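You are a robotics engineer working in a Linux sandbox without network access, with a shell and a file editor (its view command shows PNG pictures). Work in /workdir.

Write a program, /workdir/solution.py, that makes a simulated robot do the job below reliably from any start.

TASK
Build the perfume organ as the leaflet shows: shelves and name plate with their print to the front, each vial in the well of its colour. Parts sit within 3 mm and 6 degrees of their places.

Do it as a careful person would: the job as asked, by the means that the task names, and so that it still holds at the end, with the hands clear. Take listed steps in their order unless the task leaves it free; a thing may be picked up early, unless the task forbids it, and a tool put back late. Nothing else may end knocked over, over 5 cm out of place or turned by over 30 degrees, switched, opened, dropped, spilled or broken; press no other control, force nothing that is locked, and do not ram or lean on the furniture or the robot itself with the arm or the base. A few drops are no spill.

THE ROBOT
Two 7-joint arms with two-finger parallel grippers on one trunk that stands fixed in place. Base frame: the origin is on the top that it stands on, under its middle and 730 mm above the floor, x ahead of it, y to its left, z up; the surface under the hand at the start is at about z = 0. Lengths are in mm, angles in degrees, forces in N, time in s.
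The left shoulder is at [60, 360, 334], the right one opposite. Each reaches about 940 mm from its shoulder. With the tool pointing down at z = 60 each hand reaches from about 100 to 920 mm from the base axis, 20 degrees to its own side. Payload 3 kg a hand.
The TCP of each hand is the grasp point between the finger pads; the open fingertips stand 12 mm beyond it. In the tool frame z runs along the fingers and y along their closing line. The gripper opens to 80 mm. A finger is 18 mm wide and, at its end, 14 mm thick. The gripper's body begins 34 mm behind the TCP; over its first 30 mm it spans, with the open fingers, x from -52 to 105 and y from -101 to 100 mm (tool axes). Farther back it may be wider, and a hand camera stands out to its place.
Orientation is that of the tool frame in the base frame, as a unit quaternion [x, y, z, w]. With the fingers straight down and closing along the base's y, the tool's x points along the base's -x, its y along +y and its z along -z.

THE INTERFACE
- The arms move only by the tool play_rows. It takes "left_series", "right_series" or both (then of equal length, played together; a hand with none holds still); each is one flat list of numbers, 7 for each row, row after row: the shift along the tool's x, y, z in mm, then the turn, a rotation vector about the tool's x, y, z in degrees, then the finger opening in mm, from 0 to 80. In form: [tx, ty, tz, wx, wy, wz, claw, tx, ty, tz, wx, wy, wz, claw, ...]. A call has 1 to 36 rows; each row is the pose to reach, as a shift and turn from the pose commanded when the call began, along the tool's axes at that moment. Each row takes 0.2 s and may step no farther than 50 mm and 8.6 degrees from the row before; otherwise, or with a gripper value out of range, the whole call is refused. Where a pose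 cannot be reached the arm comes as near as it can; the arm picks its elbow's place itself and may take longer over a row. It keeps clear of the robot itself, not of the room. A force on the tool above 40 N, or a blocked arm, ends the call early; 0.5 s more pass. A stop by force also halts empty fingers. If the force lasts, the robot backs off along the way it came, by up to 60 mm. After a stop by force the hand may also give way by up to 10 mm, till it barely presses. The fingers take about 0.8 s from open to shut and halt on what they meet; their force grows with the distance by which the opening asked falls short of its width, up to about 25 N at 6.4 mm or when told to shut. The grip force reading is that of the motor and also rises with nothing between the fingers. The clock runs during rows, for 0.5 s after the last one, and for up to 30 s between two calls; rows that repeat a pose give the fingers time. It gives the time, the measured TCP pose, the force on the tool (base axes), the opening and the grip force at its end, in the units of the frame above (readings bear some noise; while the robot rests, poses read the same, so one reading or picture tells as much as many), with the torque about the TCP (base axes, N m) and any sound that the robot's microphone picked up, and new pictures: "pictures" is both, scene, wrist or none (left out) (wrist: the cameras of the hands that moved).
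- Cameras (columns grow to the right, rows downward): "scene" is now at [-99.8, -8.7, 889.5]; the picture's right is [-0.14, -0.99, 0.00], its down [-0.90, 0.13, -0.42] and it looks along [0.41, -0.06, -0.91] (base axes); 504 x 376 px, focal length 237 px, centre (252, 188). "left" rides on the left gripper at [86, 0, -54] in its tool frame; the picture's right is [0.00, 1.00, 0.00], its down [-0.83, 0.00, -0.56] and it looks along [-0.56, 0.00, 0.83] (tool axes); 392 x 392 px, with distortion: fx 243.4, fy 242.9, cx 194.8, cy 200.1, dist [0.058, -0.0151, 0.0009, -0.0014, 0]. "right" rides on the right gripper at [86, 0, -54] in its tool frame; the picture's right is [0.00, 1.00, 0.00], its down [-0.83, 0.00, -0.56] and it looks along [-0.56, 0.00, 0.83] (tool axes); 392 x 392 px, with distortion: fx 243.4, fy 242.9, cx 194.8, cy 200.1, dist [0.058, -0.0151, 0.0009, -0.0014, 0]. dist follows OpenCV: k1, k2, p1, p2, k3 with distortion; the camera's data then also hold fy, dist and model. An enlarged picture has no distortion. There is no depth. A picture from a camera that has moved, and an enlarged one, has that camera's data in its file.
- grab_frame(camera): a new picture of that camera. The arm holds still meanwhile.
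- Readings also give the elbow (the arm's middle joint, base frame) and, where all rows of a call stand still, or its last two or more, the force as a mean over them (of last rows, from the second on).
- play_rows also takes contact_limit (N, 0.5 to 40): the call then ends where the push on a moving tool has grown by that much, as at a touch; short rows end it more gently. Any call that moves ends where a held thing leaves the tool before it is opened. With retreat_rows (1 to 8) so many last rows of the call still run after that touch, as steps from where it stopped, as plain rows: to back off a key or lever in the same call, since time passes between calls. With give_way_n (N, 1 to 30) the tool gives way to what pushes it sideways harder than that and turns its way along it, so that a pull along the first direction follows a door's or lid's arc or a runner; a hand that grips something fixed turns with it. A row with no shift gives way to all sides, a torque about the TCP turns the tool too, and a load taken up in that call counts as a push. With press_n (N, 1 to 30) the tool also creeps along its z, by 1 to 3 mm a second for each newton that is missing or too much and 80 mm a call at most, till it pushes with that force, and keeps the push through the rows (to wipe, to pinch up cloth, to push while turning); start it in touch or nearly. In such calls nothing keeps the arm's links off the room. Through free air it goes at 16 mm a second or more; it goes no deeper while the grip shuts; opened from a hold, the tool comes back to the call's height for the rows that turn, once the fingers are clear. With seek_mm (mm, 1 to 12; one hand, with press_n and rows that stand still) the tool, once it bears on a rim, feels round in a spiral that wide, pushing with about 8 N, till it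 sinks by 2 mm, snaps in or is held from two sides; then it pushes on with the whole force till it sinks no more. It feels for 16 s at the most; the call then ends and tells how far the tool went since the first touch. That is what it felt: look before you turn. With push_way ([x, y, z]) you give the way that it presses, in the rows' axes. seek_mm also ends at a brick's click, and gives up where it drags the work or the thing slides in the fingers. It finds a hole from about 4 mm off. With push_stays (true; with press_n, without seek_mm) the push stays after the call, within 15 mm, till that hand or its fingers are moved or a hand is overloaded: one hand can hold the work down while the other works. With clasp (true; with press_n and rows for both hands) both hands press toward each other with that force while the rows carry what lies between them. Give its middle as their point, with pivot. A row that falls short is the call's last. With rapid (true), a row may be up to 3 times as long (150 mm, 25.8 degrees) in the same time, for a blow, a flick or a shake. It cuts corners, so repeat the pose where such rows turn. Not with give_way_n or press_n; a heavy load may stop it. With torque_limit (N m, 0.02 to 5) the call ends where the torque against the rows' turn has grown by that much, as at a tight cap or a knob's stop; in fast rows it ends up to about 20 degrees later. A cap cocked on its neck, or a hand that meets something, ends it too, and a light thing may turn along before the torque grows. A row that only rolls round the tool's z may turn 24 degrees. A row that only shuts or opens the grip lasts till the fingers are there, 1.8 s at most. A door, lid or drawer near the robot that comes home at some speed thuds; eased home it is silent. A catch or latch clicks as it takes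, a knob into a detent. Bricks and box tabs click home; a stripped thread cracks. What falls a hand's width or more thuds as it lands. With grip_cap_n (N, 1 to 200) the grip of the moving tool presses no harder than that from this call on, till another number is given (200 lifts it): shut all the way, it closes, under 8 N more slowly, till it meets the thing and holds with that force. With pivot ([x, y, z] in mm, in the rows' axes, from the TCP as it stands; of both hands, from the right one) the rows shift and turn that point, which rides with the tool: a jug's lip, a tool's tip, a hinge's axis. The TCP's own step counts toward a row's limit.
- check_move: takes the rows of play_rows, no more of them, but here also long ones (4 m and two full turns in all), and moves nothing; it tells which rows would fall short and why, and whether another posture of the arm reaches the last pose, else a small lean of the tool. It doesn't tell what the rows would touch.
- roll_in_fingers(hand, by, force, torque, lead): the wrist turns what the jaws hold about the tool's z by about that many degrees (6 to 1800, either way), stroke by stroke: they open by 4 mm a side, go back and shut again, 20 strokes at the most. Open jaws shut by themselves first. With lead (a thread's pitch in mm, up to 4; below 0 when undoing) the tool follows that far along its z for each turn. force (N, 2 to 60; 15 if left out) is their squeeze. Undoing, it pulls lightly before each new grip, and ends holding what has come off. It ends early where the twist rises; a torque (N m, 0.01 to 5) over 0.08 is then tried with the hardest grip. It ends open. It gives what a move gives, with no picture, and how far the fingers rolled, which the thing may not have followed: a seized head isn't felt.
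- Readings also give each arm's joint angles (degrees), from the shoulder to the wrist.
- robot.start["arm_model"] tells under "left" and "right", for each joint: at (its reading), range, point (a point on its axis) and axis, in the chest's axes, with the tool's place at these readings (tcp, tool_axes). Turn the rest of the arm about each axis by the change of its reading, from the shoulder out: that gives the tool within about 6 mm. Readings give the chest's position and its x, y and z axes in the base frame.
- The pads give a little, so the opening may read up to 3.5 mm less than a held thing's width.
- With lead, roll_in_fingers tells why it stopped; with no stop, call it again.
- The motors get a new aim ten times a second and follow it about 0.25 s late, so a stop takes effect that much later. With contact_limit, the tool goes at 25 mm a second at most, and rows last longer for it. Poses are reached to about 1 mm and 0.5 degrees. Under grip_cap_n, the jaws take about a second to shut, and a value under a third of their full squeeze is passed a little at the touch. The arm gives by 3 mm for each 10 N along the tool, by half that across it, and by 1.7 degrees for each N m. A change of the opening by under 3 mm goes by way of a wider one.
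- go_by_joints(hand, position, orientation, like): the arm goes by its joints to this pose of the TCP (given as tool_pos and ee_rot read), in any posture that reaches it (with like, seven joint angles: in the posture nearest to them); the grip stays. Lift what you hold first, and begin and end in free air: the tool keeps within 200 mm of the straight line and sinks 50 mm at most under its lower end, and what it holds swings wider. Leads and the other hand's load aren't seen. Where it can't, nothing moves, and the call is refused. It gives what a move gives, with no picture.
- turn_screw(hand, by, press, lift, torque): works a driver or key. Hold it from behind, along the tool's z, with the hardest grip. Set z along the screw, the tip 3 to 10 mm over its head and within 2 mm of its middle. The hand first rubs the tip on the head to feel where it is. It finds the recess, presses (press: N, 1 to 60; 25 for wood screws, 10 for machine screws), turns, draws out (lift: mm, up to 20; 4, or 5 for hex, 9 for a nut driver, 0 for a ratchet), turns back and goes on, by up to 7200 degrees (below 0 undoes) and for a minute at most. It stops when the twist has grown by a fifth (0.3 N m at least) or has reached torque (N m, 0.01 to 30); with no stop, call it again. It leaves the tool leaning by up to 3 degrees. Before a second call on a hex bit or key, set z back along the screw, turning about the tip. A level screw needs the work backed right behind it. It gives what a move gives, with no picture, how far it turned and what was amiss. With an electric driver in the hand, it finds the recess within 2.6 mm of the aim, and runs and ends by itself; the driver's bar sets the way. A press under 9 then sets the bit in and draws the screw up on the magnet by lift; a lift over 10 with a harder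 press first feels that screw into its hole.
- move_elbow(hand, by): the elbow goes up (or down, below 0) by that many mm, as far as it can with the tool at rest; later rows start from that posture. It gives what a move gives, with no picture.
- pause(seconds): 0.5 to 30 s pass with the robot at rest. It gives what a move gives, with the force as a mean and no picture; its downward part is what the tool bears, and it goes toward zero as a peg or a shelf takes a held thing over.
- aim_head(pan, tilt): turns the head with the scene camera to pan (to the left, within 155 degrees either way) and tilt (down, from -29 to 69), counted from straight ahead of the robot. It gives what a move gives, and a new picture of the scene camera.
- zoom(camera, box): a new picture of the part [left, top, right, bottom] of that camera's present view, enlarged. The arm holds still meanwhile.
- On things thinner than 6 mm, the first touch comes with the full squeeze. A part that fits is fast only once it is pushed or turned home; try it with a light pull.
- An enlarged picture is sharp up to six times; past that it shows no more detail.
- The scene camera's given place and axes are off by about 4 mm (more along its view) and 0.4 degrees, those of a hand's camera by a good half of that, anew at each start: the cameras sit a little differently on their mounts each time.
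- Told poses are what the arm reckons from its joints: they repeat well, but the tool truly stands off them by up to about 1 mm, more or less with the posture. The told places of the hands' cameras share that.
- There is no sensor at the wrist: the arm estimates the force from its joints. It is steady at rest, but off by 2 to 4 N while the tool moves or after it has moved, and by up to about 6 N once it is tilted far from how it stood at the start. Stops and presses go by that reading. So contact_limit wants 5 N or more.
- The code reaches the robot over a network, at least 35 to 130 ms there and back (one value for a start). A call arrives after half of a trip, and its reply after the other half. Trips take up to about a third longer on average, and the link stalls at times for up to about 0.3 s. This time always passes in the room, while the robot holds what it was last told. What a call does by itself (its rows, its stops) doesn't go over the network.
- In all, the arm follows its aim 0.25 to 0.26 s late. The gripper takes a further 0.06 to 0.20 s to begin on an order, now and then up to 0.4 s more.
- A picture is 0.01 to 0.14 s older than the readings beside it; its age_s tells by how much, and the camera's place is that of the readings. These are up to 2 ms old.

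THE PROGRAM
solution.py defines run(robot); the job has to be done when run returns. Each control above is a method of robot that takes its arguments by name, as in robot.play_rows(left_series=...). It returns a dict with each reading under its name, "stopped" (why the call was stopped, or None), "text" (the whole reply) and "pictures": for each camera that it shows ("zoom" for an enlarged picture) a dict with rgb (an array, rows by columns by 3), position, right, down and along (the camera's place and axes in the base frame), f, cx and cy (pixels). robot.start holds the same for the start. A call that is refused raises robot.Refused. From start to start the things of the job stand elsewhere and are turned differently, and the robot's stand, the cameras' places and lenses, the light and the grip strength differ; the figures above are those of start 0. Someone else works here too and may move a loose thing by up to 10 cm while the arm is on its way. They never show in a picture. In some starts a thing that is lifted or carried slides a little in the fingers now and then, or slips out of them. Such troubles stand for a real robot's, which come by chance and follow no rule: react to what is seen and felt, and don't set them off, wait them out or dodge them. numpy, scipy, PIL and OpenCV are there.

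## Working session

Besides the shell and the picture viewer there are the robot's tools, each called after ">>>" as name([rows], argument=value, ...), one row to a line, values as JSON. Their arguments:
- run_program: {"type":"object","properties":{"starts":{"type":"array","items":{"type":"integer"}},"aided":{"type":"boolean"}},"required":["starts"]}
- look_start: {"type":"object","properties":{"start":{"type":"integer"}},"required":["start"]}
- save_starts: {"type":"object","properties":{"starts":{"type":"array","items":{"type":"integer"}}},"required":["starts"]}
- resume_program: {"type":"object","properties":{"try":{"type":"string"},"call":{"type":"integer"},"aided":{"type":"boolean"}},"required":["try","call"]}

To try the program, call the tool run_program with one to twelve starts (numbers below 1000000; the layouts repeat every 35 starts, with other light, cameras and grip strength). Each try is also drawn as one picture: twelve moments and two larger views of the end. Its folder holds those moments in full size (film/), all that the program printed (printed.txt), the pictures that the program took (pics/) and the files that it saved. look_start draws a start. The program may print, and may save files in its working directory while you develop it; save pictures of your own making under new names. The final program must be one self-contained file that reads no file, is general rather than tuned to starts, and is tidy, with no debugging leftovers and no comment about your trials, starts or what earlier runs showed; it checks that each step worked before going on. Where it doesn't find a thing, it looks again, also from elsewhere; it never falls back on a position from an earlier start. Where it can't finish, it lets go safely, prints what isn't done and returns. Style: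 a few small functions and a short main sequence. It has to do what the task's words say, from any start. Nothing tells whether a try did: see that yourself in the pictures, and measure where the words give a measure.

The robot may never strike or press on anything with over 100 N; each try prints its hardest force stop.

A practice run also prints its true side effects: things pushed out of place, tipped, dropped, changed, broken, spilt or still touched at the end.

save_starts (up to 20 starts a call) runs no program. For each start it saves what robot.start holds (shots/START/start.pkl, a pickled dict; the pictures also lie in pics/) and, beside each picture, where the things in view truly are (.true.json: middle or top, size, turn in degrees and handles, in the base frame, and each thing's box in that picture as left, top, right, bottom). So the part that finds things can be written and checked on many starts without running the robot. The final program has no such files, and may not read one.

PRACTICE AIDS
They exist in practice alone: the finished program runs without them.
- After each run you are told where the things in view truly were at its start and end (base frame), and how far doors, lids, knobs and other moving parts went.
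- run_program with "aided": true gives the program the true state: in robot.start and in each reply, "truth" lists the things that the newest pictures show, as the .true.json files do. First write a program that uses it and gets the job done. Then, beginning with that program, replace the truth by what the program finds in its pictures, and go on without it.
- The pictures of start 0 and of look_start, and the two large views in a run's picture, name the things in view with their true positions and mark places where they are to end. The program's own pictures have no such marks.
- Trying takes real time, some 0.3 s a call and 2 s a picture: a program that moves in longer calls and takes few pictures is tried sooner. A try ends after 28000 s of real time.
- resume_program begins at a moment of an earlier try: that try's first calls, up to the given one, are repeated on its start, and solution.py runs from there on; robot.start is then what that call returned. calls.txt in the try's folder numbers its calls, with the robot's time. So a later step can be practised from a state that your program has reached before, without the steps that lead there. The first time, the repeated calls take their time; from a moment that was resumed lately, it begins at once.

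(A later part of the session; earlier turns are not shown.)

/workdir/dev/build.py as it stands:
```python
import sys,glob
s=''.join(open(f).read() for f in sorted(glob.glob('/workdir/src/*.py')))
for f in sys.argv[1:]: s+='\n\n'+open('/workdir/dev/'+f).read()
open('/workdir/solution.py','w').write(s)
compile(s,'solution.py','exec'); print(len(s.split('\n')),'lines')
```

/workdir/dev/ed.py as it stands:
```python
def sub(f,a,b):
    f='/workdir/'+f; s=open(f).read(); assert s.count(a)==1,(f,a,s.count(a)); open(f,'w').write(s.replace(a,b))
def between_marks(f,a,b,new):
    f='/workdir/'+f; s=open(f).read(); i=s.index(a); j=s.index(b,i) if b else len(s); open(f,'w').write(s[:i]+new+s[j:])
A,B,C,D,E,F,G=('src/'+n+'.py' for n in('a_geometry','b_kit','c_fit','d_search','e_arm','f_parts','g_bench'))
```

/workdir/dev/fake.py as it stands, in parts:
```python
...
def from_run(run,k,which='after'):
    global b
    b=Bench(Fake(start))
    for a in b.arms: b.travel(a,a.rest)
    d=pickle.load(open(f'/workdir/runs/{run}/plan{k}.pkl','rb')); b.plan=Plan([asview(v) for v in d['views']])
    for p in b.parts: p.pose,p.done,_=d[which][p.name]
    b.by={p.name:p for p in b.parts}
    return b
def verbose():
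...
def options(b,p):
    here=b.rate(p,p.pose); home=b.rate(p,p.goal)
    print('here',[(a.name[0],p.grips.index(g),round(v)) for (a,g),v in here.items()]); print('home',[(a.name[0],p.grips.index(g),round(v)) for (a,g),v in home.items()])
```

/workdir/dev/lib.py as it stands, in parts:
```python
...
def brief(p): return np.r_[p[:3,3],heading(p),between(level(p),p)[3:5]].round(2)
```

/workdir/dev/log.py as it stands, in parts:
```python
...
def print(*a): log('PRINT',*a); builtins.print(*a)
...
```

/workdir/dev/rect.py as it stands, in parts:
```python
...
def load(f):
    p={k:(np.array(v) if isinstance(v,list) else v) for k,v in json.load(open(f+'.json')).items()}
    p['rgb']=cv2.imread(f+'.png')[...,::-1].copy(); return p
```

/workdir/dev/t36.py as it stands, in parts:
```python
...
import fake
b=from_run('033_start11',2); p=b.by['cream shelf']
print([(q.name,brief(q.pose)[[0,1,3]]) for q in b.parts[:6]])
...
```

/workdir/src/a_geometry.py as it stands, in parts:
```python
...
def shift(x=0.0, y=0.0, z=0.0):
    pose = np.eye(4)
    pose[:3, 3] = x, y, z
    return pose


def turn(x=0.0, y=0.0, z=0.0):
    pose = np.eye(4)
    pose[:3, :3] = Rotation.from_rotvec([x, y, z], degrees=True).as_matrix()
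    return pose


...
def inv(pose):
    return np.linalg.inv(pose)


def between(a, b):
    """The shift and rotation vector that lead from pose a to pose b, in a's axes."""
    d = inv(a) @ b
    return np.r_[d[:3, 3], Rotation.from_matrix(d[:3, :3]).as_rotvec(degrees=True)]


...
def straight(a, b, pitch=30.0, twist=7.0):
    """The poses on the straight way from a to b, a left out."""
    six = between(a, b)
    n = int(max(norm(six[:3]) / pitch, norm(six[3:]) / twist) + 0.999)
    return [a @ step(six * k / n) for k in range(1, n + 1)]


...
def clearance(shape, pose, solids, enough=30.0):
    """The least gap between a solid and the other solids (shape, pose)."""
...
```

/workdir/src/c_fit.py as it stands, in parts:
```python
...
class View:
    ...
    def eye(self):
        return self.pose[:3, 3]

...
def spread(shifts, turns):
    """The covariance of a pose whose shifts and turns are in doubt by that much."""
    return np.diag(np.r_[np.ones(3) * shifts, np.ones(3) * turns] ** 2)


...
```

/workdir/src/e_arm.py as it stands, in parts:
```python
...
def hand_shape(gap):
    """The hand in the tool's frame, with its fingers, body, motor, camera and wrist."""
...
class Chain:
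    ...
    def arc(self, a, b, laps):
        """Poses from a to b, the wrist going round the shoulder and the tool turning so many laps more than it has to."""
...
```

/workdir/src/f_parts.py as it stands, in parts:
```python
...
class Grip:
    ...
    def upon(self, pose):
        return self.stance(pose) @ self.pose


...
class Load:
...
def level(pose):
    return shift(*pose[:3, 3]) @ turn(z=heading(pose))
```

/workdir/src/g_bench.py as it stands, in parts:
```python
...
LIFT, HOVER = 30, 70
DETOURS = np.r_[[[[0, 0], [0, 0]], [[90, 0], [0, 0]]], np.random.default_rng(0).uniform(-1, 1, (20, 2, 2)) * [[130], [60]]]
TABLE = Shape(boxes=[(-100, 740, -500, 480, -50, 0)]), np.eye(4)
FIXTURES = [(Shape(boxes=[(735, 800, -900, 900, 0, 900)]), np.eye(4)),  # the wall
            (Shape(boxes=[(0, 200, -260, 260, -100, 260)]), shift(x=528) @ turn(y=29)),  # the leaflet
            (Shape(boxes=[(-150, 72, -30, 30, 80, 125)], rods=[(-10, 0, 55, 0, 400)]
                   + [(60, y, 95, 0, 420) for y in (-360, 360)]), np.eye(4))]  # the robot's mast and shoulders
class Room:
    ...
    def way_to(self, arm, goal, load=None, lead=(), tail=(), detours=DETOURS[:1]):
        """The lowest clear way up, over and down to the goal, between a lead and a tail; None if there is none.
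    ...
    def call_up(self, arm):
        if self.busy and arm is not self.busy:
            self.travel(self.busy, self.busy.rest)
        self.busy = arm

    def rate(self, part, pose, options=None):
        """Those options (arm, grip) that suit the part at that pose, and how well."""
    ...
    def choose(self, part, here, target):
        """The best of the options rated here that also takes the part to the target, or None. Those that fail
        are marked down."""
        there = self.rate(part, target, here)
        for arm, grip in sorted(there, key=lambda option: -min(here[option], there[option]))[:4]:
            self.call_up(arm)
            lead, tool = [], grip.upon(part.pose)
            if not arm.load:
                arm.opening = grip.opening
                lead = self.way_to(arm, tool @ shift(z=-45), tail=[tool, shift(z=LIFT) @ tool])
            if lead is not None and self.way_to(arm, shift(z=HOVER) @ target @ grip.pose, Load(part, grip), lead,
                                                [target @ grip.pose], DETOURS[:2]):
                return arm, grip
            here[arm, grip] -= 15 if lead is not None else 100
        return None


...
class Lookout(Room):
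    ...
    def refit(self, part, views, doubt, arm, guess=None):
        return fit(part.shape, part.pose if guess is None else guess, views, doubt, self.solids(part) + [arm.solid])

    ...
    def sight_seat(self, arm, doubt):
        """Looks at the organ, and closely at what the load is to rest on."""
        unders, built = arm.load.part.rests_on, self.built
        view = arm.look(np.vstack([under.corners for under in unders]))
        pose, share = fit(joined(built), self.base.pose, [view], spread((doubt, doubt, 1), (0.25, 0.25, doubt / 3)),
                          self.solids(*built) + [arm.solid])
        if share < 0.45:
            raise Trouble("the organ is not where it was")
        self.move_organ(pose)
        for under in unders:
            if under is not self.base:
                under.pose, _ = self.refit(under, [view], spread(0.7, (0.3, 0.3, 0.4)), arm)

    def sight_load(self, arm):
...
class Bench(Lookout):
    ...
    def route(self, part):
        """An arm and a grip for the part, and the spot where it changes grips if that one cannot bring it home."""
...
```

```bash
cd /workdir/dev; cat > t41.py <<'E'
from fake import *
import fake
b=from_run('033_start11',2); p=b.by['cream shelf']
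Lookout.look_down=lambda s:(s.call_up(None),s.plan)[1]
options(b,p)
verbose()
try:
    r=b.route(p); print(r[0].name,p.grips.index(r[1]),brief(r[2]))
except Trouble as e: print(e)
E
time timeout 500 python3 t41.py 2>&1 | cut -c1-400 | tail -40; grep -n "check:\|PRINT\|route\|->" ../runs/033_start11/log.txt | cut -c1-220 | head -30
```

```text
here [('l', 38, -1), ('l', 42, -1), ('r', 10, -5), ('r', 34, -5), ('r', 39, -5)]
home [('l', 1, 19), ('l', 3, 22), ('l', 4, 18), ('l', 5, 16), ('l', 6, 11), ('l', 8, 9), ('l', 9, 18), ('l', 10, 6), ('l', 11, 16), ('l', 13, 13), ('l', 14, 10), ('l', 15, 12), ('l', 16, 4), ('l', 18, 2), ('l', 19, 10), ('l', 21, 12), ('l', 23, 10), ('l', 24, 15), ('l', 25, 12), ('l', 26, 12), ('l', 27, 10), ('l', 28, 10), ('l', 29, 15), ('l', 30, 10), ('l', 31, 12), ('l', 33, 10), ('l', 34, 2), (
 ok left None [ 220.  800.  420. -120.] [ 300.28  414.68   68.89 -141.31] 0.0s (18, 9)
 fail left 38 [ 281.13  397.11   62.16 -141.31] [270. 165. 100.  90.] 1.1s None
    0 0 [9, 9] True 000000000000011111
    100 0 [8, 8] True 000000000000011111
    200 0 [8, 8] True 000000000000011111
 ok left None [ 220.  800.  420. -120.] [ 220.  800.  420. -120.] 0.0s (2, 50)
 ok right None [ 220. -800.  420.  120.] [224.54 351.17  68.51  39.48] 0.1s (57, 20)
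 fail right 10 [216.35 342.52  55.12  39.48] [270. 250. 100. -90.] 2.2s None
    0 0 [20, 20] True 000000000000001111
    100 0 [20, 20] True 000000000000001111
    200 0 [20, 20] True 000000000000001111
 ok right None [ 220. -800.  420.  120.] [277.36 395.8   76.98  40.12] 0.1s (57, 21)
 fail right 39 [281.13 397.11  62.16  40.12] [270. 165. 100. -90.] 2.5s None
    0 0 [21, 21] True 0000000000000001111
    100 0 [21, 21] True 0000000000000001111
    200 0 [21, 21] True 0000000000000001111
 ok right None [ 220. -800.  420.  120.] [ 277.36  395.8    76.98 -139.88] 0.1s (57, 19)
 ok right 34 [ 281.13  397.11   62.16 -139.88] [270. 165. 100.  90.] 0.3s (91, 17)
right 34 [270. 250.  12.  90.   0.   0.]
23: 109   14 #15 route left side
24: 133   14 #17   -> right [  0.    33.    75.   -15.69  15.69  89.  ] 
28: 146   55 #24 route left side
29: 150   55 #26   -> right [  0.    33.    75.    15.69  15.69 -89.  ] 
32: 168   68 #30 route left side
34: 175   74 #34   -> left [  0.    33.    75.    15.69 -15.69  89.  ] 
69: 259  123 #70 route right side
70: 261  123 #72   -> left [ 0. 33. 75. -0. -0. 90.] 
105: 332  165 #107 route cream shelf
107: 341  172 #110   check: right hand would fall short: row 27, 28, 29 (row 27: the arm would meet the other arm; short by 22.0 mm and 3.0 degrees; no clear posture reaches the last pose from here; it does with the tool
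108: 344  172 #111   check: right hand would fall short: row 27, 28, 29, 30 (row 27: the arm would meet the other arm; short by 44.0 mm and 8.0 degrees; no clear posture reaches the last pose from here; it does with the 
109: 346  172 #112   check: right hand would fall short: row 27, 28, 29, 30 (row 27: the arm would meet the other arm; short by 43.0 mm and 8.0 degrees; no clear posture reaches the last pose from here; it does with the 
110: 348  172 #113   check: right hand would fall short: row 27, 28, 29 (row 27: the arm would meet the other arm; short by 19.0 mm and 3.0 degrees; no clear posture reaches the last pose from here; it does with the tool
111: 350  172 #114   check: right hand would fall short: row 27, 28, 30 (row 27: the arm would meet the other arm; short by 34.0 mm and 5.0 degrees; no clear posture reaches the last pose from here; it does with the tool
112: 352  172 #115   check: right hand would fall short: row 27, 28, 29, 30 (row 27: the arm would meet the other arm; short by 77.0 mm and 10.0 degrees; no clear posture reaches the last pose from here; it does with the
113: 354  172 #116   check: right hand would fall short: row 27, 28, 29 (row 27: the arm would meet the other arm; short by 18.0 mm and 1.0 degrees; no clear posture reaches the last pose from here; it does with the tool
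114: 357  172 #117   check: right hand would fall short: row 27, 28, 30 (row 27: the arm would meet the other arm; short by 32.0 mm and 2.0 degrees; no clear posture reaches the last pose from here; it does with the tool
115: 359  172 #118   check: right hand would fall short: row 27, 28, 29, 30 (row 27: the arm would meet the other arm; short by 74.0 mm and 4.0 degrees; no clear posture reaches the last pose from here; it does with the 
117: 371  176 #125   check: right hand would fall short: row 27, 28, 29 (row 27: the arm would meet the other arm; short by 22.0 mm and 3.0 degrees; no clear posture reaches the last pose from here; it does with the tool
118: 374  176 #126   check: right hand would fall short: row 27, 28, 29, 30 (row 27: the arm would meet the other arm; short by 43.0 mm and 8.0 degrees; no clear posture reaches the last pose from here; it does with the 
119: 376  176 #127   check: right hand would fall short: row 27, 28, 29, 30 (row 27: the arm would meet the other arm; short by 43.0 mm and 8.0 degrees; no clear posture reaches the last pose from here; it does with the 
120: 378  176 #128   check: right hand would fall short: row 27, 28, 29 (row 27: the arm would meet the other arm; short by 22.0 mm and 3.0 degrees; no clear posture reaches the last pose from here; it does with the tool
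121: 380  176 #129   check: right hand would fall short: row 27, 28, 29, 30 (row 27: the arm would meet the other arm; short by 43.0 mm and 8.0 degrees; no clear posture reaches the last pose from here; it does with the 
122: 382  176 #130   check: right hand would fall short: row 27, 28, 29, 30 (row 27: the arm would meet the other arm; short by 43.0 mm and 8.0 degrees; no clear posture reaches the last pose from here; it does with the 
123: 385  176 #131   check: right hand would fall short: row 27, 28, 29 (row 27: the arm would meet the other arm; short by 16.0 mm and 2.0 degrees; no clear posture reaches the last pose from here; it does with the tool
124: 387  176 #132   check: right hand would fall short: row 27, 28, 30 (row 27: the arm would meet the other arm; short by 33.0 mm and 5.0 degrees; no clear posture reaches the last pose from here; it does with the tool
125: 389  176 #133   check: right hand would fall short: row 27, 28, 29, 30 (row 27: the arm would meet the other arm; short by 77.0 mm and 10.0 degrees; no clear posture reaches the last pose from here; it does with the
126: 391  176 #134   check: right hand would fall short: row 27, 28, 29 (row 27: the arm would meet the other arm; short by 17.0 mm and 1.0 degrees; no clear posture reaches the last pose from here; it does with the tool
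127: 394  176 #135   check: right hand would fall short: row 27, 28, 30 (row 27: the arm would meet the other arm; short by 32.0 mm and 2.0 degrees; no clear posture reaches the last pose from here; it does with the tool
128: 396  176 #136   check: right hand would fall short: row 27, 28, 29, 30 (row 27: the arm would meet the other arm; short by 75.0 mm and 4.0 degrees; no clear posture reaches the last pose from here; it does with the 
real	0m15.162s
user	0m15.231s
sys	0m0.145s
```

View /workdir/dev/m.png

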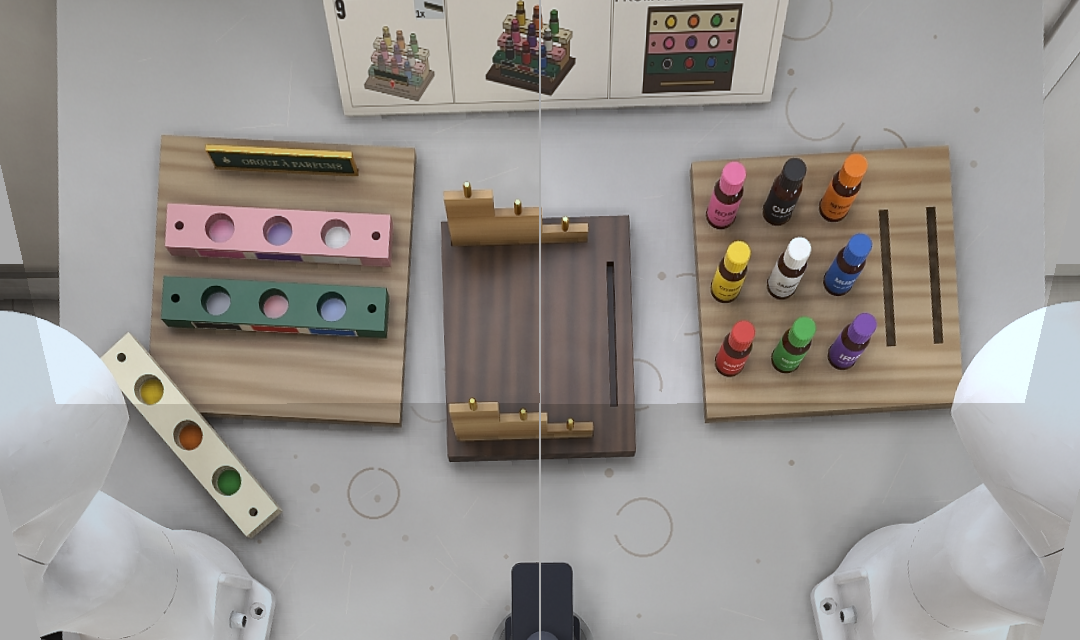

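```bash
cd /workdir/dev; cat > t42.py <<'E'
from fake import *
import fake
b=from_run('033_start11',2); p=b.by['cream shelf']
arm=b.arms[0]
for gi in (38,42):
    g=p.grips[gi]; print(gi,between(np.eye(4),g.pose@turn(x=180)))
    tool=g.upon(p.pose); load=Load(p,g)
    print('shelf clr',clearance(p.shape,p.pose,FIXTURES),'hand',clearance(hand_shape(54),tool,FIXTURES))
    arm.opening=54
    lead=b.way_to(arm, tool @ shift(z=-45), tail=[tool, shift(z=LIFT) @ tool])
    if not lead: print('no lead'); continue
    for spot in (shift(270,250,12)@turn(z=90),shift(270,250,12)@turn(z=-90)):
        goal=shift(z=HOVER)@spot@g.pose
        print('rate',b.rate(p,spot,[(arm,g)]).values())
        for k,d in enumerate(DETOURS):
            if b.way_to(arm,goal,load,lead,[spot@g.pose],DETOURS[k:k+1]): print('ok',k,d.round().tolist())
        a=shift(90,0,60)@lead[-1]
        c=arm.chain.arc(a,shift(z=40)@goal,0)
        print([ (round(clearance(p.shape,q@load.hold,FIXTURES)),round(clearance(hand_shape(54),q,FIXTURES))) for q in c])
        print([ (round(clearance(p.shape,q@load.hold,FIXTURES)),round(clearance(hand_shape(54),q,FIXTURES))) for q in straight(lead[-1],a,8)])
E
time timeout 500 python3 t42.py 2>&1 | cut -c1-400 | tail -40; python3 - <<'E'
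import json,glob
t=json.load(open(glob.glob('/workdir/shots/11/**/*scene*.true.json',recursive=True)[0])); t=t if isinstance(t,list) else t.get('things',t)
for x in t:
    if 'shelf' in x['name'] or 'tray' in x['name']: print(x['name'],x['centre'],x['yaw'])
E
```

```text
38 [-85.   0.  18.  -0. -40.   0.]
shelf clr -1.9760391605139631 hand 30.0
rate dict_values([np.float64(3.803066660177368)])
[(30, 30), (30, 30), (25, 30), (12, 30), (2, 30), (-5, 30), (-8, 30), (-10, 30), (-13, 30), (-12, 30), (-7, 30), (2, 30), (14, 30), (28, 30), (30, 30), (30, 30), (30, 30), (30, 30)]
[(3, 30), (7, 30), (12, 30), (17, 30), (22, 30), (27, 30), (30, 30), (30, 30), (30, 30), (30, 30), (30, 30), (30, 30), (30, 30), (30, 30)]
rate dict_values([])
[(30, 30), (30, 30), (30, 30), (30, 30), (30, 30), (30, 30), (30, 25), (30, 14)]
[(3, 30), (7, 30), (12, 30), (17, 30), (22, 30), (27, 30), (30, 30), (30, 30), (30, 30), (30, 30), (30, 30), (30, 30), (30, 30), (30, 30)]
42 [-85.     0.    18.   -61.56  -0.   169.14]
shelf clr -1.9760391605139631 hand 30.0
rate dict_values([])
[(30, 30), (30, 30), (25, 30), (12, 30), (2, 30), (-5, 30), (-8, 30), (-10, 30), (-13, 30), (-12, 30), (-7, 30), (2, 30), (14, 30), (28, 30), (30, 30), (30, 30), (30, 30), (30, 30)]
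[(3, 30), (7, 30), (12, 30), (17, 30), (22, 30), (27, 30), (30, 30), (30, 30), (30, 30), (30, 30), (30, 30), (30, 30), (30, 30), (30, 30)]
rate dict_values([])
[(30, 30), (30, 30), (30, 30), (30, 30), (30, 30), (30, 30), (30, 25), (30, 14)]
[(3, 30), (7, 30), (12, 30), (17, 30), (22, 30), (27, 30), (30, 30), (30, 30), (30, 30), (30, 30), (30, 30), (30, 30), (30, 30), (30, 30)]
green organ shelf [342.0, 257.0, 20.0] -94.0
pink organ shelf [412.0, 253.0, 20.0] -94.0
cream organ shelf [218.0, 342.0, 17.0] -140.0
real	2m5.722s
user	2m5.090s
sys	0m0.173s
```

```bash
cd /workdir/dev; cat > t42.py <<'E'
from fake import *
import fake
b=from_run('033_start11',2); p=b.by['cream shelf']
arm=b.arms[0]
for gi in (38,):
    g=p.grips[gi]; 
    tool=g.upon(p.pose); load=Load(p,g)
    arm.opening=54
    lead=b.way_to(arm, tool @ shift(z=-45), tail=[tool, shift(z=LIFT) @ tool])
    for spot in (shift(270,250,12)@turn(z=90),):
        goal=shift(z=HOVER)@spot@g.pose
        for d in ([[150,0],[0,0]],[[180,0],[0,0]],[[150,0],[60,0]],[[120,0],[90,0]],[[90,0],[90,0]],[[200,0],[60,0]]):
            print(d,bool(b.way_to(arm,goal,load,lead,[spot@g.pose],np.array([d]))))
E
time timeout 500 python3 t42.py 2>&1 | cut -c1-400 | tail -40; python3 - <<'E'
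import json,glob
import numpy as np
for s in range(20):
  t=json.load(open(glob.glob(f'/workdir/shots/{s}/**/*scene*.true.json',recursive=True)[0])); t=t if isinstance(t,list) else t.get('things',t)
  print(s,[(x['name'][:3],*[int(v) for v in x['centre']],int(x['yaw'])) for x in t if any(k in x['name'] for k in('shelf','plate','side'))], sorted(set(int(x['centre'][2]) for x in t if 'vial' in x['name'])))
E
```

```text
[[150, 0], [0, 0]] False
[[180, 0], [0, 0]] True
[[150, 0], [60, 0]] True
[[120, 0], [90, 0]] True
[[90, 0], [90, 0]] True
[[200, 0], [60, 0]] True
0 [('ste', 353, -359, 52, -95), ('ste', 349, -404, 52, -95), ('gre', 184, 194, 8, -91), ('pin', 377, 257, 20, -82), ('cre', 275, 278, 20, -90), ('nam', 485, 280, 21, -90)] [43]
1 [('ste', 364, -360, 52, -88), ('ste', 366, -406, 52, -88), ('gre', 345, 284, 20, -88), ('pin', 415, 287, 20, -88), ('cre', 246, 306, 20, 92), ('nam', 485, 290, 21, -88)] [43]
2 [('ste', 370, -364, 52, -84), ('ste', 374, -410, 52, -84), ('gre', 348, 265, 20, -90), ('pin', 418, 265, 20, -90), ('cre', 180, 84, 8, 75), ('nam', 488, 265, 21, -90)] [43]
3 [('ste', 355, -356, 52, -92), ('ste', 353, -402, 52, -92), ('gre', 348, 265, 20, -90), ('pin', 418, 265, 20, -90), ('cre', 214, 185, 16, -68), ('nam', 488, 265, 21, -90)] [43]
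4 [('ste', 344, -340, 52, -96), ('ste', 340, -386, 52, -96), ('gre', 342, 262, 20, -87), ('pin', 412, 266, 20, -87), ('cre', 199, 213, 17, -149), ('nam', 482, 270, 21, -87)] [43]
5 [('ste', 364, -341, 52, -92), ('ste', 362, -387, 52, -92), ('gre', 348, 265, 20, -90), ('pin', 418, 265, 20, -90), ('cre', 218, 265, 8, -92), ('nam', 488, 265, 21, -90)] [43]
6 [('ste', 355, -333, 52, -88), ('ste', 357, -379, 52, -88), ('gre', 328, 299, 20, -81), ('pin', 390, 348, 20, -86), ('cre', 259, 288, 20, -81), ('nam', 467, 321, 21, -81)] [43]
7 [('ste', 373, -337, 52, -90), ('ste', 373, -383, 52, -90), ('gre', 351, 341, 20, -93), ('pin', 417, 267, 20, -91), ('cre', 224, 281, 16, -81), ('nam', 487, 265, 21, -91)] [43]
8 [('ste', 336, -366, 52, -98), ('ste', 329, -412, 52, -98), ('gre', 335, 215, 20, 90), ('pin', 430, 226, 20, -85), ('cre', 207, 236, 8, -91), ('nam', 488, 265, 21, -90)] [43]
9 [('ste', 355, -340, 52, -95), ('ste', 351, -386, 52, -95), ('gre', 303, 230, 20, 98), ('pin', 406, 289, 20, 76), ('cre', 207, 128, 8, -84), ('nam', 486, 264, 21, -91)] [43]
10 [('ste', 368, -369, 52, -88), ('ste', 370, -415, 52, -88), ('gre', 333, 299, 20, -100), ('pin', 430, 318, 20, 81), ('cre', 209, 373, 17, 118), ('nam', 471, 275, 21, -100)] [43]
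11 [('ste', 367, -338, 52, -87), ('ste', 370, -384, 52, -87), ('gre', 342, 257, 20, -94), ('pin', 412, 253, 20, -94), ('cre', 218, 342, 17, -140), ('nam', 482, 248, 21, -94)] [43]
12 [('ste', 363, -357, 52, -92), ('ste', 361, -403, 52, -92), ('gre', 338, 258, 20, -88), ('pin', 407, 261, 20, -88), ('cre', 206, 327, 16, -67), ('nam', 477, 264, 21, -88)] [43]
13 [('ste', 337, -336, 52, -96), ('ste', 333, -382, 52, -96), ('gre', 348, 265, 20, -90), ('pin', 408, 264, 20, 90), ('cre', 202, 21, 8, -96), ('nam', 488, 265, 21, -90)] [43]
14 [('ste', 370, -354, 52, -90), ('ste', 370, -400, 52, -90), ('gre', 235, 344, 19, -148), ('pin', 448, 352, 20, -91), ('cre', 185, 92, 15, -124), ('nam', 488, 265, 21, -90)] [43]
15 [('ste', 345, -351, 52, -89), ('ste', 346, -397, 52, -89), ('gre', 347, 268, 20, -89), ('pin', 417, 269, 20, -89), ('cre', 194, 272, 14, 74), ('nam', 487, 270, 21, -89)] [43]
16 [('ste', 369, -370, 52, -91), ('ste', 369, -416, 52, -91), ('gre', 342, 285, 20, -89), ('pin', 412, 286, 20, -89), ('cre', 245, 348, 20, 109), ('nam', 482, 287, 21, -89)] [43]
17 [('ste', 375, -365, 52, -85), ('ste', 379, -411, 52, -85), ('gre', 348, 265, 20, -90), ('pin', 418, 265, 20, -90), ('cre', 273, 299, 20, 82), ('nam', 488, 265, 21, -90)] [43]
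18 [('ste', 388, -335, 52, -92), ('ste', 387, -381, 52, -92), ('gre', 342, 284, 20, -90), ('pin', 417, 342, 20, -89), ('cre', 216, 310, 18, -49), ('nam', 482, 283, 21, -90)] [43]
19 [('ste', 326, -356, 52, -109), ('ste', 311, -400, 52, -109), ('gre', 317, 298, 20, -90), ('pin', 419, 275, 20, 82), ('cre', 206, 197, 8, 89), ('nam', 489, 264, 21, -90)] [43]
real	0m2.863s
user	0m2.725s
sys	0m0.189s
```

```bash
cd /workdir/dev; cat > e36.py <<'E'
from ed import *
sub(G,"""DETOURS = np.r_[[[[0, 0], [0, 0]], [[90, 0], [0, 0]]], np.random""","""DETOURS = np.r_[[[[0, 0], [0, 0]], [[90, 0], [0, 0]], [[120, 0], [90, 0]]],
                np.random""")
sub(G,"DETOURS[:2]):","DETOURS[:3]):")
sub(G,"""            if under is not self.base:
                under.pose, _ = self.refit(under, [view], spread(0.7, (0.3, 0.3, 0.4)), arm)
""","""            under.pose, _ = self.refit(under, [view], spread(0.7, (0.3, 0.3, 0.4)), arm)
""")
E
python3 e36.py; grep -n "level" ../src/*.py; time python3 t41.py 2>&1 | grep -v "^    \|^here\|^home" | cut -c1-200; cat t40.py
```

```text
../src/d_search.py:57:        """How well level edges lie along the picture's edges (-1 to 1), for each shift of the pose."""
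../src/f_parts.py:141:def level(pose):
../src/g_bench.py:118:            part.pose = level(after) @ inv(self.base.pose) @ part.pose
../src/g_bench.py:119:        self.base.pose = level(after)
 ok left None [ 220.  800.  420. -120.] [ 300.28  414.68   68.89 -141.31] 0.0s (18, 9)
 ok left 38 [ 281.13  397.11   62.16 -141.31] [270. 165. 100.  90.] 1.6s (46, 9)
left 38 [270. 250.  12.  90.   0.   0.]
from lib import *
import re
order=list(KIT)
for run in sys.argv[1:]:
    L=open(f'/workdir/runs/{run}/log.txt').read().split('\n'); cur=None; put=0
    for l in L:
        m=re.search(r'install (.*)',l)
        if m: cur=m[1]
        if ' put ' in l: put=2
        m=re.search(r'fit (\d+) (base|\w+ shelf) ',l)
        if m and put and m[2]!=cur:
            put-=1; d=replay(run,int(m[1])); built=order[:order.index(cur)]; P=dict(d['others']); 
            if 'vial' in cur and cur.split()[0] not in ('yellow','white','blue'): continue
            base=d['guess']@inv(KIT[d['name']].place); t=time.time()
            p,s=fit(joined([KIT[n] for n in built]),level(base),d['views'],d['doubt'],[(KIT[n].shape,q) for n,q in P.items() if n not in built]+d['solids'][-1:])
            print(run,m[1],cur,'%.2f->%.2f'%(d['result'][1],s),between(level(d['result'][0])@inv(KIT[d['name']].place),p),'%.1fs'%(time.time()-t),flush=True)
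real	0m7.138s
user	0m7.115s
sys	0m0.135s
```

```bash
cd /workdir/dev; python3 - <<'E'
from ed import *
sub(G,"level(after) @ inv(self.base.pose) @ part.pose","level(after) @ inv(level(self.base.pose)) @ part.pose")
E
cd ..; python3 dev/build.py log.py
```

```text
1368 lines
```

>>> run_program(starts=[5,7,11,15,10,14])

```text
start 5: the program crashed; ended at 8 s after 5 calls; force stops 0; side effects: none; picture: runs/034_start5/film.png
truly, at the start (base frame, mm): organ base middle [414.0, -9.0, 8.0], turned 95.0 degrees; stepped side middle [364.0, -341.0, 52.0], turned -92.0 degrees; stepped side middle [362.0, -387.0, 52.0], turned -92.0 degrees; green organ shelf middle [348.0, 265.0, 20.0], turned -90.0 degrees; black essence vial middle [440.0, -241.0, 43.0], turned -92.0 degrees; red essence vial middle [299.0, -180.0, 43.0], turned -92.0 degrees; blue essence vial middle [366.0, -293.0, 43.0], turned -92.0 degrees; pink organ shelf middle [418.0, 265.0, 20.0], turned -90.0 degrees; pink essence vial middle [443.0, -186.0, 43.0], turned -92.0 degrees; purple essence vial middle [294.0, -290.0, 43.0], turned -92.0 degrees; white essence vial middle [368.0, -238.0, 43.0], turned -92.0 degrees; cream organ shelf middle [218.0, 265.0, 8.0], turned -92.0 degrees; yellow essence vial middle [371.0, -183.0, 43.0], turned -92.0 degrees; orange essence vial middle [438.0, -296.0, 43.0], turned -92.0 degrees; green essence vial middle [296.0, -235.0, 43.0], turned -92.0 degrees; name plate middle [488.0, 265.0, 21.0], turned -90.0 degrees
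truly, at the end (base frame, mm): organ base middle [414.0, -9.0, 8.0], turned 95.0 degrees; stepped side middle [364.0, -341.0, 52.0], turned -92.0 degrees; stepped side middle [362.0, -387.0, 52.0], turned -92.0 degrees; green organ shelf middle [348.0, 265.0, 20.0], turned -90.0 degrees; black essence vial middle [440.0, -241.0, 43.0], turned -92.0 degrees; red essence vial middle [299.0, -180.0, 43.0], turned -92.0 degrees; blue essence vial middle [366.0, -293.0, 43.0], turned -92.0 degrees; pink organ shelf middle [418.0, 265.0, 20.0], turned -90.0 degrees; pink essence vial middle [443.0, -186.0, 43.0], turned -92.0 degrees; purple essence vial middle [294.0, -290.0, 43.0], turned -92.0 degrees; white essence vial middle [368.0, -238.0, 43.0], turned -92.0 degrees; cream organ shelf middle [218.0, 265.0, 8.0], turned -92.0 degrees; yellow essence vial middle [371.0, -183.0, 43.0], turned -92.0 degrees; orange essence vial middle [438.0, -296.0, 43.0], turned -92.0 degrees; green essence vial middle [296.0, -235.0, 43.0], turned -92.0 degrees; name plate middle [488.0, 265.0, 21.0], turned -90.0 degrees
Traceback (most recent call last):
  File "solution.py", line 1366, in run
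    try: _run(Spy(robot))
         ~~~~^^^^^^^^^^^^
  File "solution.py", line 1271, in run
    while not attempt(robot, bench.build):
              ~~~~~~~^^^^^^^^^^^^^^^^^^^^
  File "solution.py", line 1263, in attempt
    return work()
  File "solution.py", line 1247, in build
    self.take_stock() if self.plan else self.get_ready()
                                        ~~~~~~~~~~~~~~^^
  File "solution.py", line 1056, in get_ready
    arm.calibrate()
    ~~~~~~~~~~~~~^^
  File "solution.py", line 691, in calibrate
    views = [self.look(carry(self.pose, corners * 1.1)) for corners in np.split(pads.corners, 2)]
             ~~~~~~~~~^^^^^^^^^^^^^^^^^^^^^^^^^^^^^^^^^
  File "solution.py", line 682, in look
    self.read(reply)
    ~~~~~~~~~^^^^^^^
  File "solution.py", line 636, in read
    self.pose = shift(*reply[self.name + "_tool_pos"])
                       ~~~~~^^^^^^^^^^^^^^^^^^^^^^^^^
KeyError: 'left_tool_pos'

start 7: the program crashed; ended at 8 s after 5 calls; force stops 0; side effects: none; picture: runs/034_start7/film.png
truly, at the start (base frame, mm): organ base middle [321.0, -7.0, 8.0], turned 83.0 degrees; stepped side middle [373.0, -337.0, 52.0], turned -90.0 degrees; stepped side middle [373.0, -383.0, 52.0], turned -90.0 degrees; green organ shelf middle [351.0, 341.0, 20.0], turned -93.0 degrees; black essence vial middle [445.0, -234.0, 43.0], turned -90.0 degrees; red essence vial middle [301.0, -179.0, 43.0], turned -90.0 degrees; blue essence vial middle [373.0, -289.0, 43.0], turned -90.0 degrees; pink organ shelf middle [417.0, 267.0, 20.0], turned -91.0 degrees; pink essence vial middle [445.0, -179.0, 43.0], turned -90.0 degrees; purple essence vial middle [301.0, -289.0, 43.0], turned -90.0 degrees; white essence vial middle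 [373.0, -234.0, 43.0], turned -90.0 degrees; cream organ shelf middle [224.0, 281.0, 16.0], turned -81.0 degrees; yellow essence vial middle [373.0, -179.0, 43.0], turned -90.0 degrees; orange essence vial middle [445.0, -289.0, 43.0], turned -90.0 degrees; green essence vial middle [301.0, -234.0, 43.0], turned -90.0 degrees; name plate middle [487.0, 265.0, 21.0], turned -91.0 degrees
truly, at the end (base frame, mm): organ base middle [321.0, -7.0, 8.0], turned 83.0 degrees; stepped side middle [373.0, -337.0, 52.0], turned -90.0 degrees; stepped side middle [373.0, -383.0, 52.0], turned -90.0 degrees; green organ shelf middle [351.0, 341.0, 20.0], turned -93.0 degrees; black essence vial middle [445.0, -234.0, 43.0], turned -90.0 degrees; red essence vial middle [301.0, -179.0, 43.0], turned -90.0 degrees; blue essence vial middle [373.0, -289.0, 43.0], turned -90.0 degrees; pink organ shelf middle [417.0, 267.0, 20.0], turned -91.0 degrees; pink essence vial middle [445.0, -179.0, 43.0], turned -90.0 degrees; purple essence vial middle [301.0, -289.0, 43.0], turned -90.0 degrees; white essence vial middle [373.0, -234.0, 43.0], turned -90.0 degrees; cream organ shelf middle [224.0, 281.0, 16.0], turned -81.0 degrees; yellow essence vial middle [373.0, -179.0, 43.0], turned -90.0 degrees; orange essence vial middle [445.0, -289.0, 43.0], turned -90.0 degrees; green essence vial middle [301.0, -234.0, 43.0], turned -90.0 degrees; name plate middle [487.0, 265.0, 21.0], turned -91.0 degrees
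Traceback (most recent call last):
  File "solution.py", line 1366, in run
    try: _run(Spy(robot))
         ~~~~^^^^^^^^^^^^
  File "solution.py", line 1271, in run
    while not attempt(robot, bench.build):
              ~~~~~~~^^^^^^^^^^^^^^^^^^^^
  File "solution.py", line 1263, in attempt
    return work()
  File "solution.py", line 1247, in build
    self.take_stock() if self.plan else self.get_ready()
                                        ~~~~~~~~~~~~~~^^
  File "solution.py", line 1056, in get_ready
    arm.calibrate()
    ~~~~~~~~~~~~~^^
  File "solution.py", line 691, in calibrate
    views = [self.look(carry(self.pose, corners * 1.1)) for corners in np.split(pads.corners, 2)]
             ~~~~~~~~~^^^^^^^^^^^^^^^^^^^^^^^^^^^^^^^^^
  File "solution.py", line 682, in look
    self.read(reply)
    ~~~~~~~~~^^^^^^^
  File "solution.py", line 636, in read
    self.pose = shift(*reply[self.name + "_tool_pos"])
                       ~~~~~^^^^^^^^^^^^^^^^^^^^^^^^^
KeyError: 'left_tool_pos'

start 11: the program crashed; ended at 7 s after 5 calls; force stops 0; side effects: none; picture: runs/034_start11/film.png
truly, at the start (base frame, mm): organ base middle [313.0, 2.0, 8.0], turned 1.0 degrees; stepped side middle [367.0, -338.0, 52.0], turned -87.0 degrees; stepped side middle [370.0, -384.0, 52.0], turned -87.0 degrees; green organ shelf middle [342.0, 257.0, 20.0], turned -94.0 degrees; black essence vial middle [434.0, -232.0, 43.0], turned -87.0 degrees; red essence vial middle [287.0, -184.0, 43.0], turned -87.0 degrees; blue essence vial middle [365.0, -290.0, 43.0], turned -87.0 degrees; pink organ shelf middle [412.0, 253.0, 20.0], turned -94.0 degrees; pink essence vial middle [431.0, -177.0, 43.0], turned -87.0 degrees; purple essence vial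 middle [293.0, -294.0, 43.0], turned -87.0 degrees; white essence vial middle [362.0, -235.0, 43.0], turned -87.0 degrees; cream organ shelf middle [218.0, 342.0, 17.0], turned -140.0 degrees; yellow essence vial middle [359.0, -180.0, 43.0], turned -87.0 degrees; orange essence vial middle [437.0, -287.0, 43.0], turned -87.0 degrees; green essence vial middle [290.0, -239.0, 43.0], turned -87.0 degrees; name plate middle [482.0, 248.0, 21.0], turned -94.0 degrees
truly, at the end (base frame, mm): organ base middle [313.0, 2.0, 8.0], turned 1.0 degrees; stepped side middle [367.0, -338.0, 52.0], turned -87.0 degrees; stepped side middle [370.0, -384.0, 52.0], turned -87.0 degrees; green organ shelf middle [342.0, 257.0, 20.0], turned -94.0 degrees; black essence vial middle [434.0, -232.0, 43.0], turned -87.0 degrees; red essence vial middle [287.0, -184.0, 43.0], turned -87.0 degrees; blue essence vial middle [365.0, -290.0, 43.0], turned -87.0 degrees; pink organ shelf middle [412.0, 253.0, 20.0], turned -94.0 degrees; pink essence vial middle [431.0, -177.0, 43.0], turned -87.0 degrees; purple essence vial middle [293.0, -294.0, 43.0], turned -87.0 degrees; white essence vial middle [362.0, -235.0, 43.0], turned -87.0 degrees; cream organ shelf middle [218.0, 342.0, 17.0], turned -140.0 degrees; yellow essence vial middle [359.0, -180.0, 43.0], turned -87.0 degrees; orange essence vial middle [437.0, -287.0, 43.0], turned -87.0 degrees; green essence vial middle [290.0, -239.0, 43.0], turned -87.0 degrees; name plate middle [482.0, 248.0, 21.0], turned -94.0 degrees
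Traceback (most recent call last):
  File "solution.py", line 1366, in run
    try: _run(Spy(robot))
         ~~~~^^^^^^^^^^^^
  File "solution.py", line 1271, in run
    while not attempt(robot, bench.build):
              ~~~~~~~^^^^^^^^^^^^^^^^^^^^
  File "solution.py", line 1263, in attempt
    return work()
  File "solution.py", line 1247, in build
    self.take_stock() if self.plan else self.get_ready()
                                        ~~~~~~~~~~~~~~^^
  File "solution.py", line 1056, in get_ready
    arm.calibrate()
    ~~~~~~~~~~~~~^^
  File "solution.py", line 691, in calibrate
    views = [self.look(carry(self.pose, corners * 1.1)) for corners in np.split(pads.corners, 2)]
             ~~~~~~~~~^^^^^^^^^^^^^^^^^^^^^^^^^^^^^^^^^
  File "solution.py", line 682, in look
    self.read(reply)
    ~~~~~~~~~^^^^^^^
  File "solution.py", line 636, in read
    self.pose = shift(*reply[self.name + "_tool_pos"])
                       ~~~~~^^^^^^^^^^^^^^^^^^^^^^^^^
KeyError: 'left_tool_pos'

start 15: the program crashed; ended at 8 s after 5 calls; force stops 0; side effects: none; picture: runs/034_start15/film.png
truly, at the start (base frame, mm): organ base middle [351.0, -14.0, 8.0], turned 21.0 degrees; stepped side middle [345.0, -351.0, 52.0], turned -89.0 degrees; stepped side middle [346.0, -397.0, 52.0], turned -89.0 degrees; green organ shelf middle [347.0, 268.0, 20.0], turned -89.0 degrees; black essence vial middle [414.0, -246.0, 43.0], turned -89.0 degrees; red essence vial middle [269.0, -194.0, 43.0], turned -89.0 degrees; blue essence vial middle [343.0, -303.0, 43.0], turned -89.0 degrees; pink organ shelf middle [417.0, 269.0, 20.0], turned -89.0 degrees; pink essence vial middle [413.0, -191.0, 43.0], turned -89.0 degrees; purple essence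 vial middle [272.0, -304.0, 43.0], turned -89.0 degrees; white essence vial middle [342.0, -248.0, 43.0], turned -89.0 degrees; cream organ shelf middle [194.0, 272.0, 14.0], turned 74.0 degrees; yellow essence vial middle [341.0, -193.0, 43.0], turned -89.0 degrees; orange essence vial middle [415.0, -301.0, 43.0], turned -89.0 degrees; green essence vial middle [270.0, -249.0, 43.0], turned -89.0 degrees; name plate middle [487.0, 270.0, 21.0], turned -89.0 degrees
truly, at the end (base frame, mm): organ base middle [351.0, -14.0, 8.0], turned 21.0 degrees; stepped side middle [345.0, -351.0, 52.0], turned -89.0 degrees; stepped side middle [346.0, -397.0, 52.0], turned -89.0 degrees; green organ shelf middle [347.0, 268.0, 20.0], turned -89.0 degrees; black essence vial middle [414.0, -246.0, 43.0], turned -89.0 degrees; red essence vial middle [269.0, -194.0, 43.0], turned -89.0 degrees; blue essence vial middle [343.0, -303.0, 43.0], turned -89.0 degrees; pink organ shelf middle [417.0, 269.0, 20.0], turned -89.0 degrees; pink essence vial middle [413.0, -191.0, 43.0], turned -89.0 degrees; purple essence vial middle [272.0, -304.0, 43.0], turned -89.0 degrees; white essence vial middle [342.0, -248.0, 43.0], turned -89.0 degrees; cream organ shelf middle [194.0, 272.0, 14.0], turned 74.0 degrees; yellow essence vial middle [341.0, -193.0, 43.0], turned -89.0 degrees; orange essence vial middle [415.0, -301.0, 43.0], turned -89.0 degrees; green essence vial middle [270.0, -249.0, 43.0], turned -89.0 degrees; name plate middle [487.0, 270.0, 21.0], turned -89.0 degrees
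Traceback (most recent call last):
  File "solution.py", line 1366, in run
    try: _run(Spy(robot))
         ~~~~^^^^^^^^^^^^
  File "solution.py", line 1271, in run
    while not attempt(robot, bench.build):
              ~~~~~~~^^^^^^^^^^^^^^^^^^^^
  File "solution.py", line 1263, in attempt
    return work()
  File "solution.py", line 1247, in build
    self.take_stock() if self.plan else self.get_ready()
                                        ~~~~~~~~~~~~~~^^
  File "solution.py", line 1056, in get_ready
    arm.calibrate()
    ~~~~~~~~~~~~~^^
  File "solution.py", line 691, in calibrate
    views = [self.look(carry(self.pose, corners * 1.1)) for corners in np.split(pads.corners, 2)]
             ~~~~~~~~~^^^^^^^^^^^^^^^^^^^^^^^^^^^^^^^^^
  File "solution.py", line 682, in look
    self.read(reply)
    ~~~~~~~~~^^^^^^^
  File "solution.py", line 636, in read
    self.pose = shift(*reply[self.name + "_tool_pos"])
                       ~~~~~^^^^^^^^^^^^^^^^^^^^^^^^^
KeyError: 'left_tool_pos'

start 10: the program crashed; ended at 7 s after 5 calls; force stops 0; side effects: none; picture: runs/034_start10/film.png
truly, at the start (base frame, mm): organ base middle [388.0, 6.0, 8.0], turned -83.0 degrees; stepped side middle [368.0, -369.0, 52.0], turned -88.0 degrees; stepped side middle [370.0, -415.0, 52.0], turned -88.0 degrees; green organ shelf middle [333.0, 299.0, 20.0], turned -100.0 degrees; black essence vial middle [436.0, -264.0, 43.0], turned -88.0 degrees; red essence vial middle [291.0, -214.0, 43.0], turned -88.0 degrees; blue essence vial middle [366.0, -321.0, 43.0], turned -88.0 degrees; pink organ shelf middle [430.0, 318.0, 20.0], turned 81.0 degrees; pink essence vial middle [434.0, -209.0, 43.0], turned -88.0 degrees; purple essence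 vial middle [294.0, -324.0, 43.0], turned -88.0 degrees; white essence vial middle [364.0, -266.0, 43.0], turned -88.0 degrees; cream organ shelf middle [209.0, 373.0, 17.0], turned 118.0 degrees; yellow essence vial middle [363.0, -211.0, 43.0], turned -88.0 degrees; orange essence vial middle [438.0, -319.0, 43.0], turned -88.0 degrees; green essence vial middle [293.0, -269.0, 43.0], turned -88.0 degrees; name plate middle [471.0, 275.0, 21.0], turned -100.0 degrees
truly, at the end (base frame, mm): organ base middle [388.0, 6.0, 8.0], turned -83.0 degrees; stepped side middle [368.0, -369.0, 52.0], turned -88.0 degrees; stepped side middle [370.0, -415.0, 52.0], turned -88.0 degrees; green organ shelf middle [333.0, 299.0, 20.0], turned -100.0 degrees; black essence vial middle [436.0, -264.0, 43.0], turned -88.0 degrees; red essence vial middle [291.0, -214.0, 43.0], turned -88.0 degrees; blue essence vial middle [366.0, -321.0, 43.0], turned -88.0 degrees; pink organ shelf middle [430.0, 318.0, 20.0], turned 81.0 degrees; pink essence vial middle [434.0, -209.0, 43.0], turned -88.0 degrees; purple essence vial middle [294.0, -324.0, 43.0], turned -88.0 degrees; white essence vial middle [364.0, -266.0, 43.0], turned -88.0 degrees; cream organ shelf middle [209.0, 373.0, 17.0], turned 118.0 degrees; yellow essence vial middle [363.0, -211.0, 43.0], turned -88.0 degrees; orange essence vial middle [438.0, -319.0, 43.0], turned -88.0 degrees; green essence vial middle [293.0, -269.0, 43.0], turned -88.0 degrees; name plate middle [471.0, 275.0, 21.0], turned -100.0 degrees
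Traceback (most recent call last):
  File "solution.py", line 1366, in run
    try: _run(Spy(robot))
         ~~~~^^^^^^^^^^^^
  File "solution.py", line 1271, in run
    while not attempt(robot, bench.build):
              ~~~~~~~^^^^^^^^^^^^^^^^^^^^
  File "solution.py", line 1263, in attempt
    return work()
  File "solution.py", line 1247, in build
    self.take_stock() if self.plan else self.get_ready()
                                        ~~~~~~~~~~~~~~^^
  File "solution.py", line 1056, in get_ready
    arm.calibrate()
    ~~~~~~~~~~~~~^^
  File "solution.py", line 691, in calibrate
    views = [self.look(carry(self.pose, corners * 1.1)) for corners in np.split(pads.corners, 2)]
             ~~~~~~~~~^^^^^^^^^^^^^^^^^^^^^^^^^^^^^^^^^
  File "solution.py", line 682, in look
    self.read(reply)
    ~~~~~~~~~^^^^^^^
  File "solution.py", line 636, in read
    self.pose = shift(*reply[self.name + "_tool_pos"])
                       ~~~~~^^^^^^^^^^^^^^^^^^^^^^^^^
KeyError: 'left_tool_pos'

start 14: the program crashed; ended at 8 s after 5 calls; force stops 0; side effects: none; picture: runs/034_start14/film.png
truly, at the start (base frame, mm): organ base middle [398.0, 3.0, 8.0], turned -87.0 degrees; stepped side middle [370.0, -354.0, 52.0], turned -90.0 degrees; stepped side middle [370.0, -400.0, 52.0], turned -90.0 degrees; green organ shelf middle [235.0, 344.0, 19.0], turned -148.0 degrees; black essence vial middle [442.0, -252.0, 43.0], turned -90.0 degrees; red essence vial middle [298.0, -196.0, 43.0], turned -90.0 degrees; blue essence vial middle [370.0, -306.0, 43.0], turned -90.0 degrees; pink organ shelf middle [448.0, 352.0, 20.0], turned -91.0 degrees; pink essence vial middle [442.0, -197.0, 43.0], turned -90.0 degrees; purple essence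 vial middle [298.0, -306.0, 43.0], turned -90.0 degrees; white essence vial middle [370.0, -251.0, 43.0], turned -90.0 degrees; cream organ shelf middle [185.0, 92.0, 15.0], turned -124.0 degrees; yellow essence vial middle [370.0, -196.0, 43.0], turned -90.0 degrees; orange essence vial middle [442.0, -307.0, 43.0], turned -90.0 degrees; green essence vial middle [298.0, -251.0, 43.0], turned -90.0 degrees; name plate middle [488.0, 265.0, 21.0], turned -90.0 degrees
truly, at the end (base frame, mm): organ base middle [398.0, 3.0, 8.0], turned -87.0 degrees; stepped side middle [370.0, -354.0, 52.0], turned -90.0 degrees; stepped side middle [370.0, -400.0, 52.0], turned -90.0 degrees; green organ shelf middle [235.0, 344.0, 19.0], turned -148.0 degrees; black essence vial middle [442.0, -252.0, 43.0], turned -90.0 degrees; red essence vial middle [298.0, -196.0, 43.0], turned -90.0 degrees; blue essence vial middle [370.0, -306.0, 43.0], turned -90.0 degrees; pink organ shelf middle [448.0, 352.0, 20.0], turned -91.0 degrees; pink essence vial middle [442.0, -197.0, 43.0], turned -90.0 degrees; purple essence vial middle [298.0, -306.0, 43.0], turned -90.0 degrees; white essence vial middle [370.0, -251.0, 43.0], turned -90.0 degrees; cream organ shelf middle [185.0, 92.0, 15.0], turned -124.0 degrees; yellow essence vial middle [370.0, -196.0, 43.0], turned -90.0 degrees; orange essence vial middle [442.0, -307.0, 43.0], turned -90.0 degrees; green essence vial middle [298.0, -251.0, 43.0], turned -90.0 degrees; name plate middle [488.0, 265.0, 21.0], turned -90.0 degrees
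Traceback (most recent call last):
  File "solution.py", line 1366, in run
    try: _run(Spy(robot))
         ~~~~^^^^^^^^^^^^
  File "solution.py", line 1271, in run
    while not attempt(robot, bench.build):
              ~~~~~~~^^^^^^^^^^^^^^^^^^^^
  File "solution.py", line 1263, in attempt
    return work()
  File "solution.py", line 1247, in build
    self.take_stock() if self.plan else self.get_ready()
                                        ~~~~~~~~~~~~~~^^
  File "solution.py", line 1056, in get_ready
    arm.calibrate()
    ~~~~~~~~~~~~~^^
  File "solution.py", line 691, in calibrate
    views = [self.look(carry(self.pose, corners * 1.1)) for corners in np.split(pads.corners, 2)]
             ~~~~~~~~~^^^^^^^^^^^^^^^^^^^^^^^^^^^^^^^^^
  File "solution.py", line 682, in look
    self.read(reply)
    ~~~~~~~~~^^^^^^^
  File "solution.py", line 636, in read
    self.pose = shift(*reply[self.name + "_tool_pos"])
                       ~~~~~^^^^^^^^^^^^^^^^^^^^^^^^^
KeyError: 'left_tool_pos'
```

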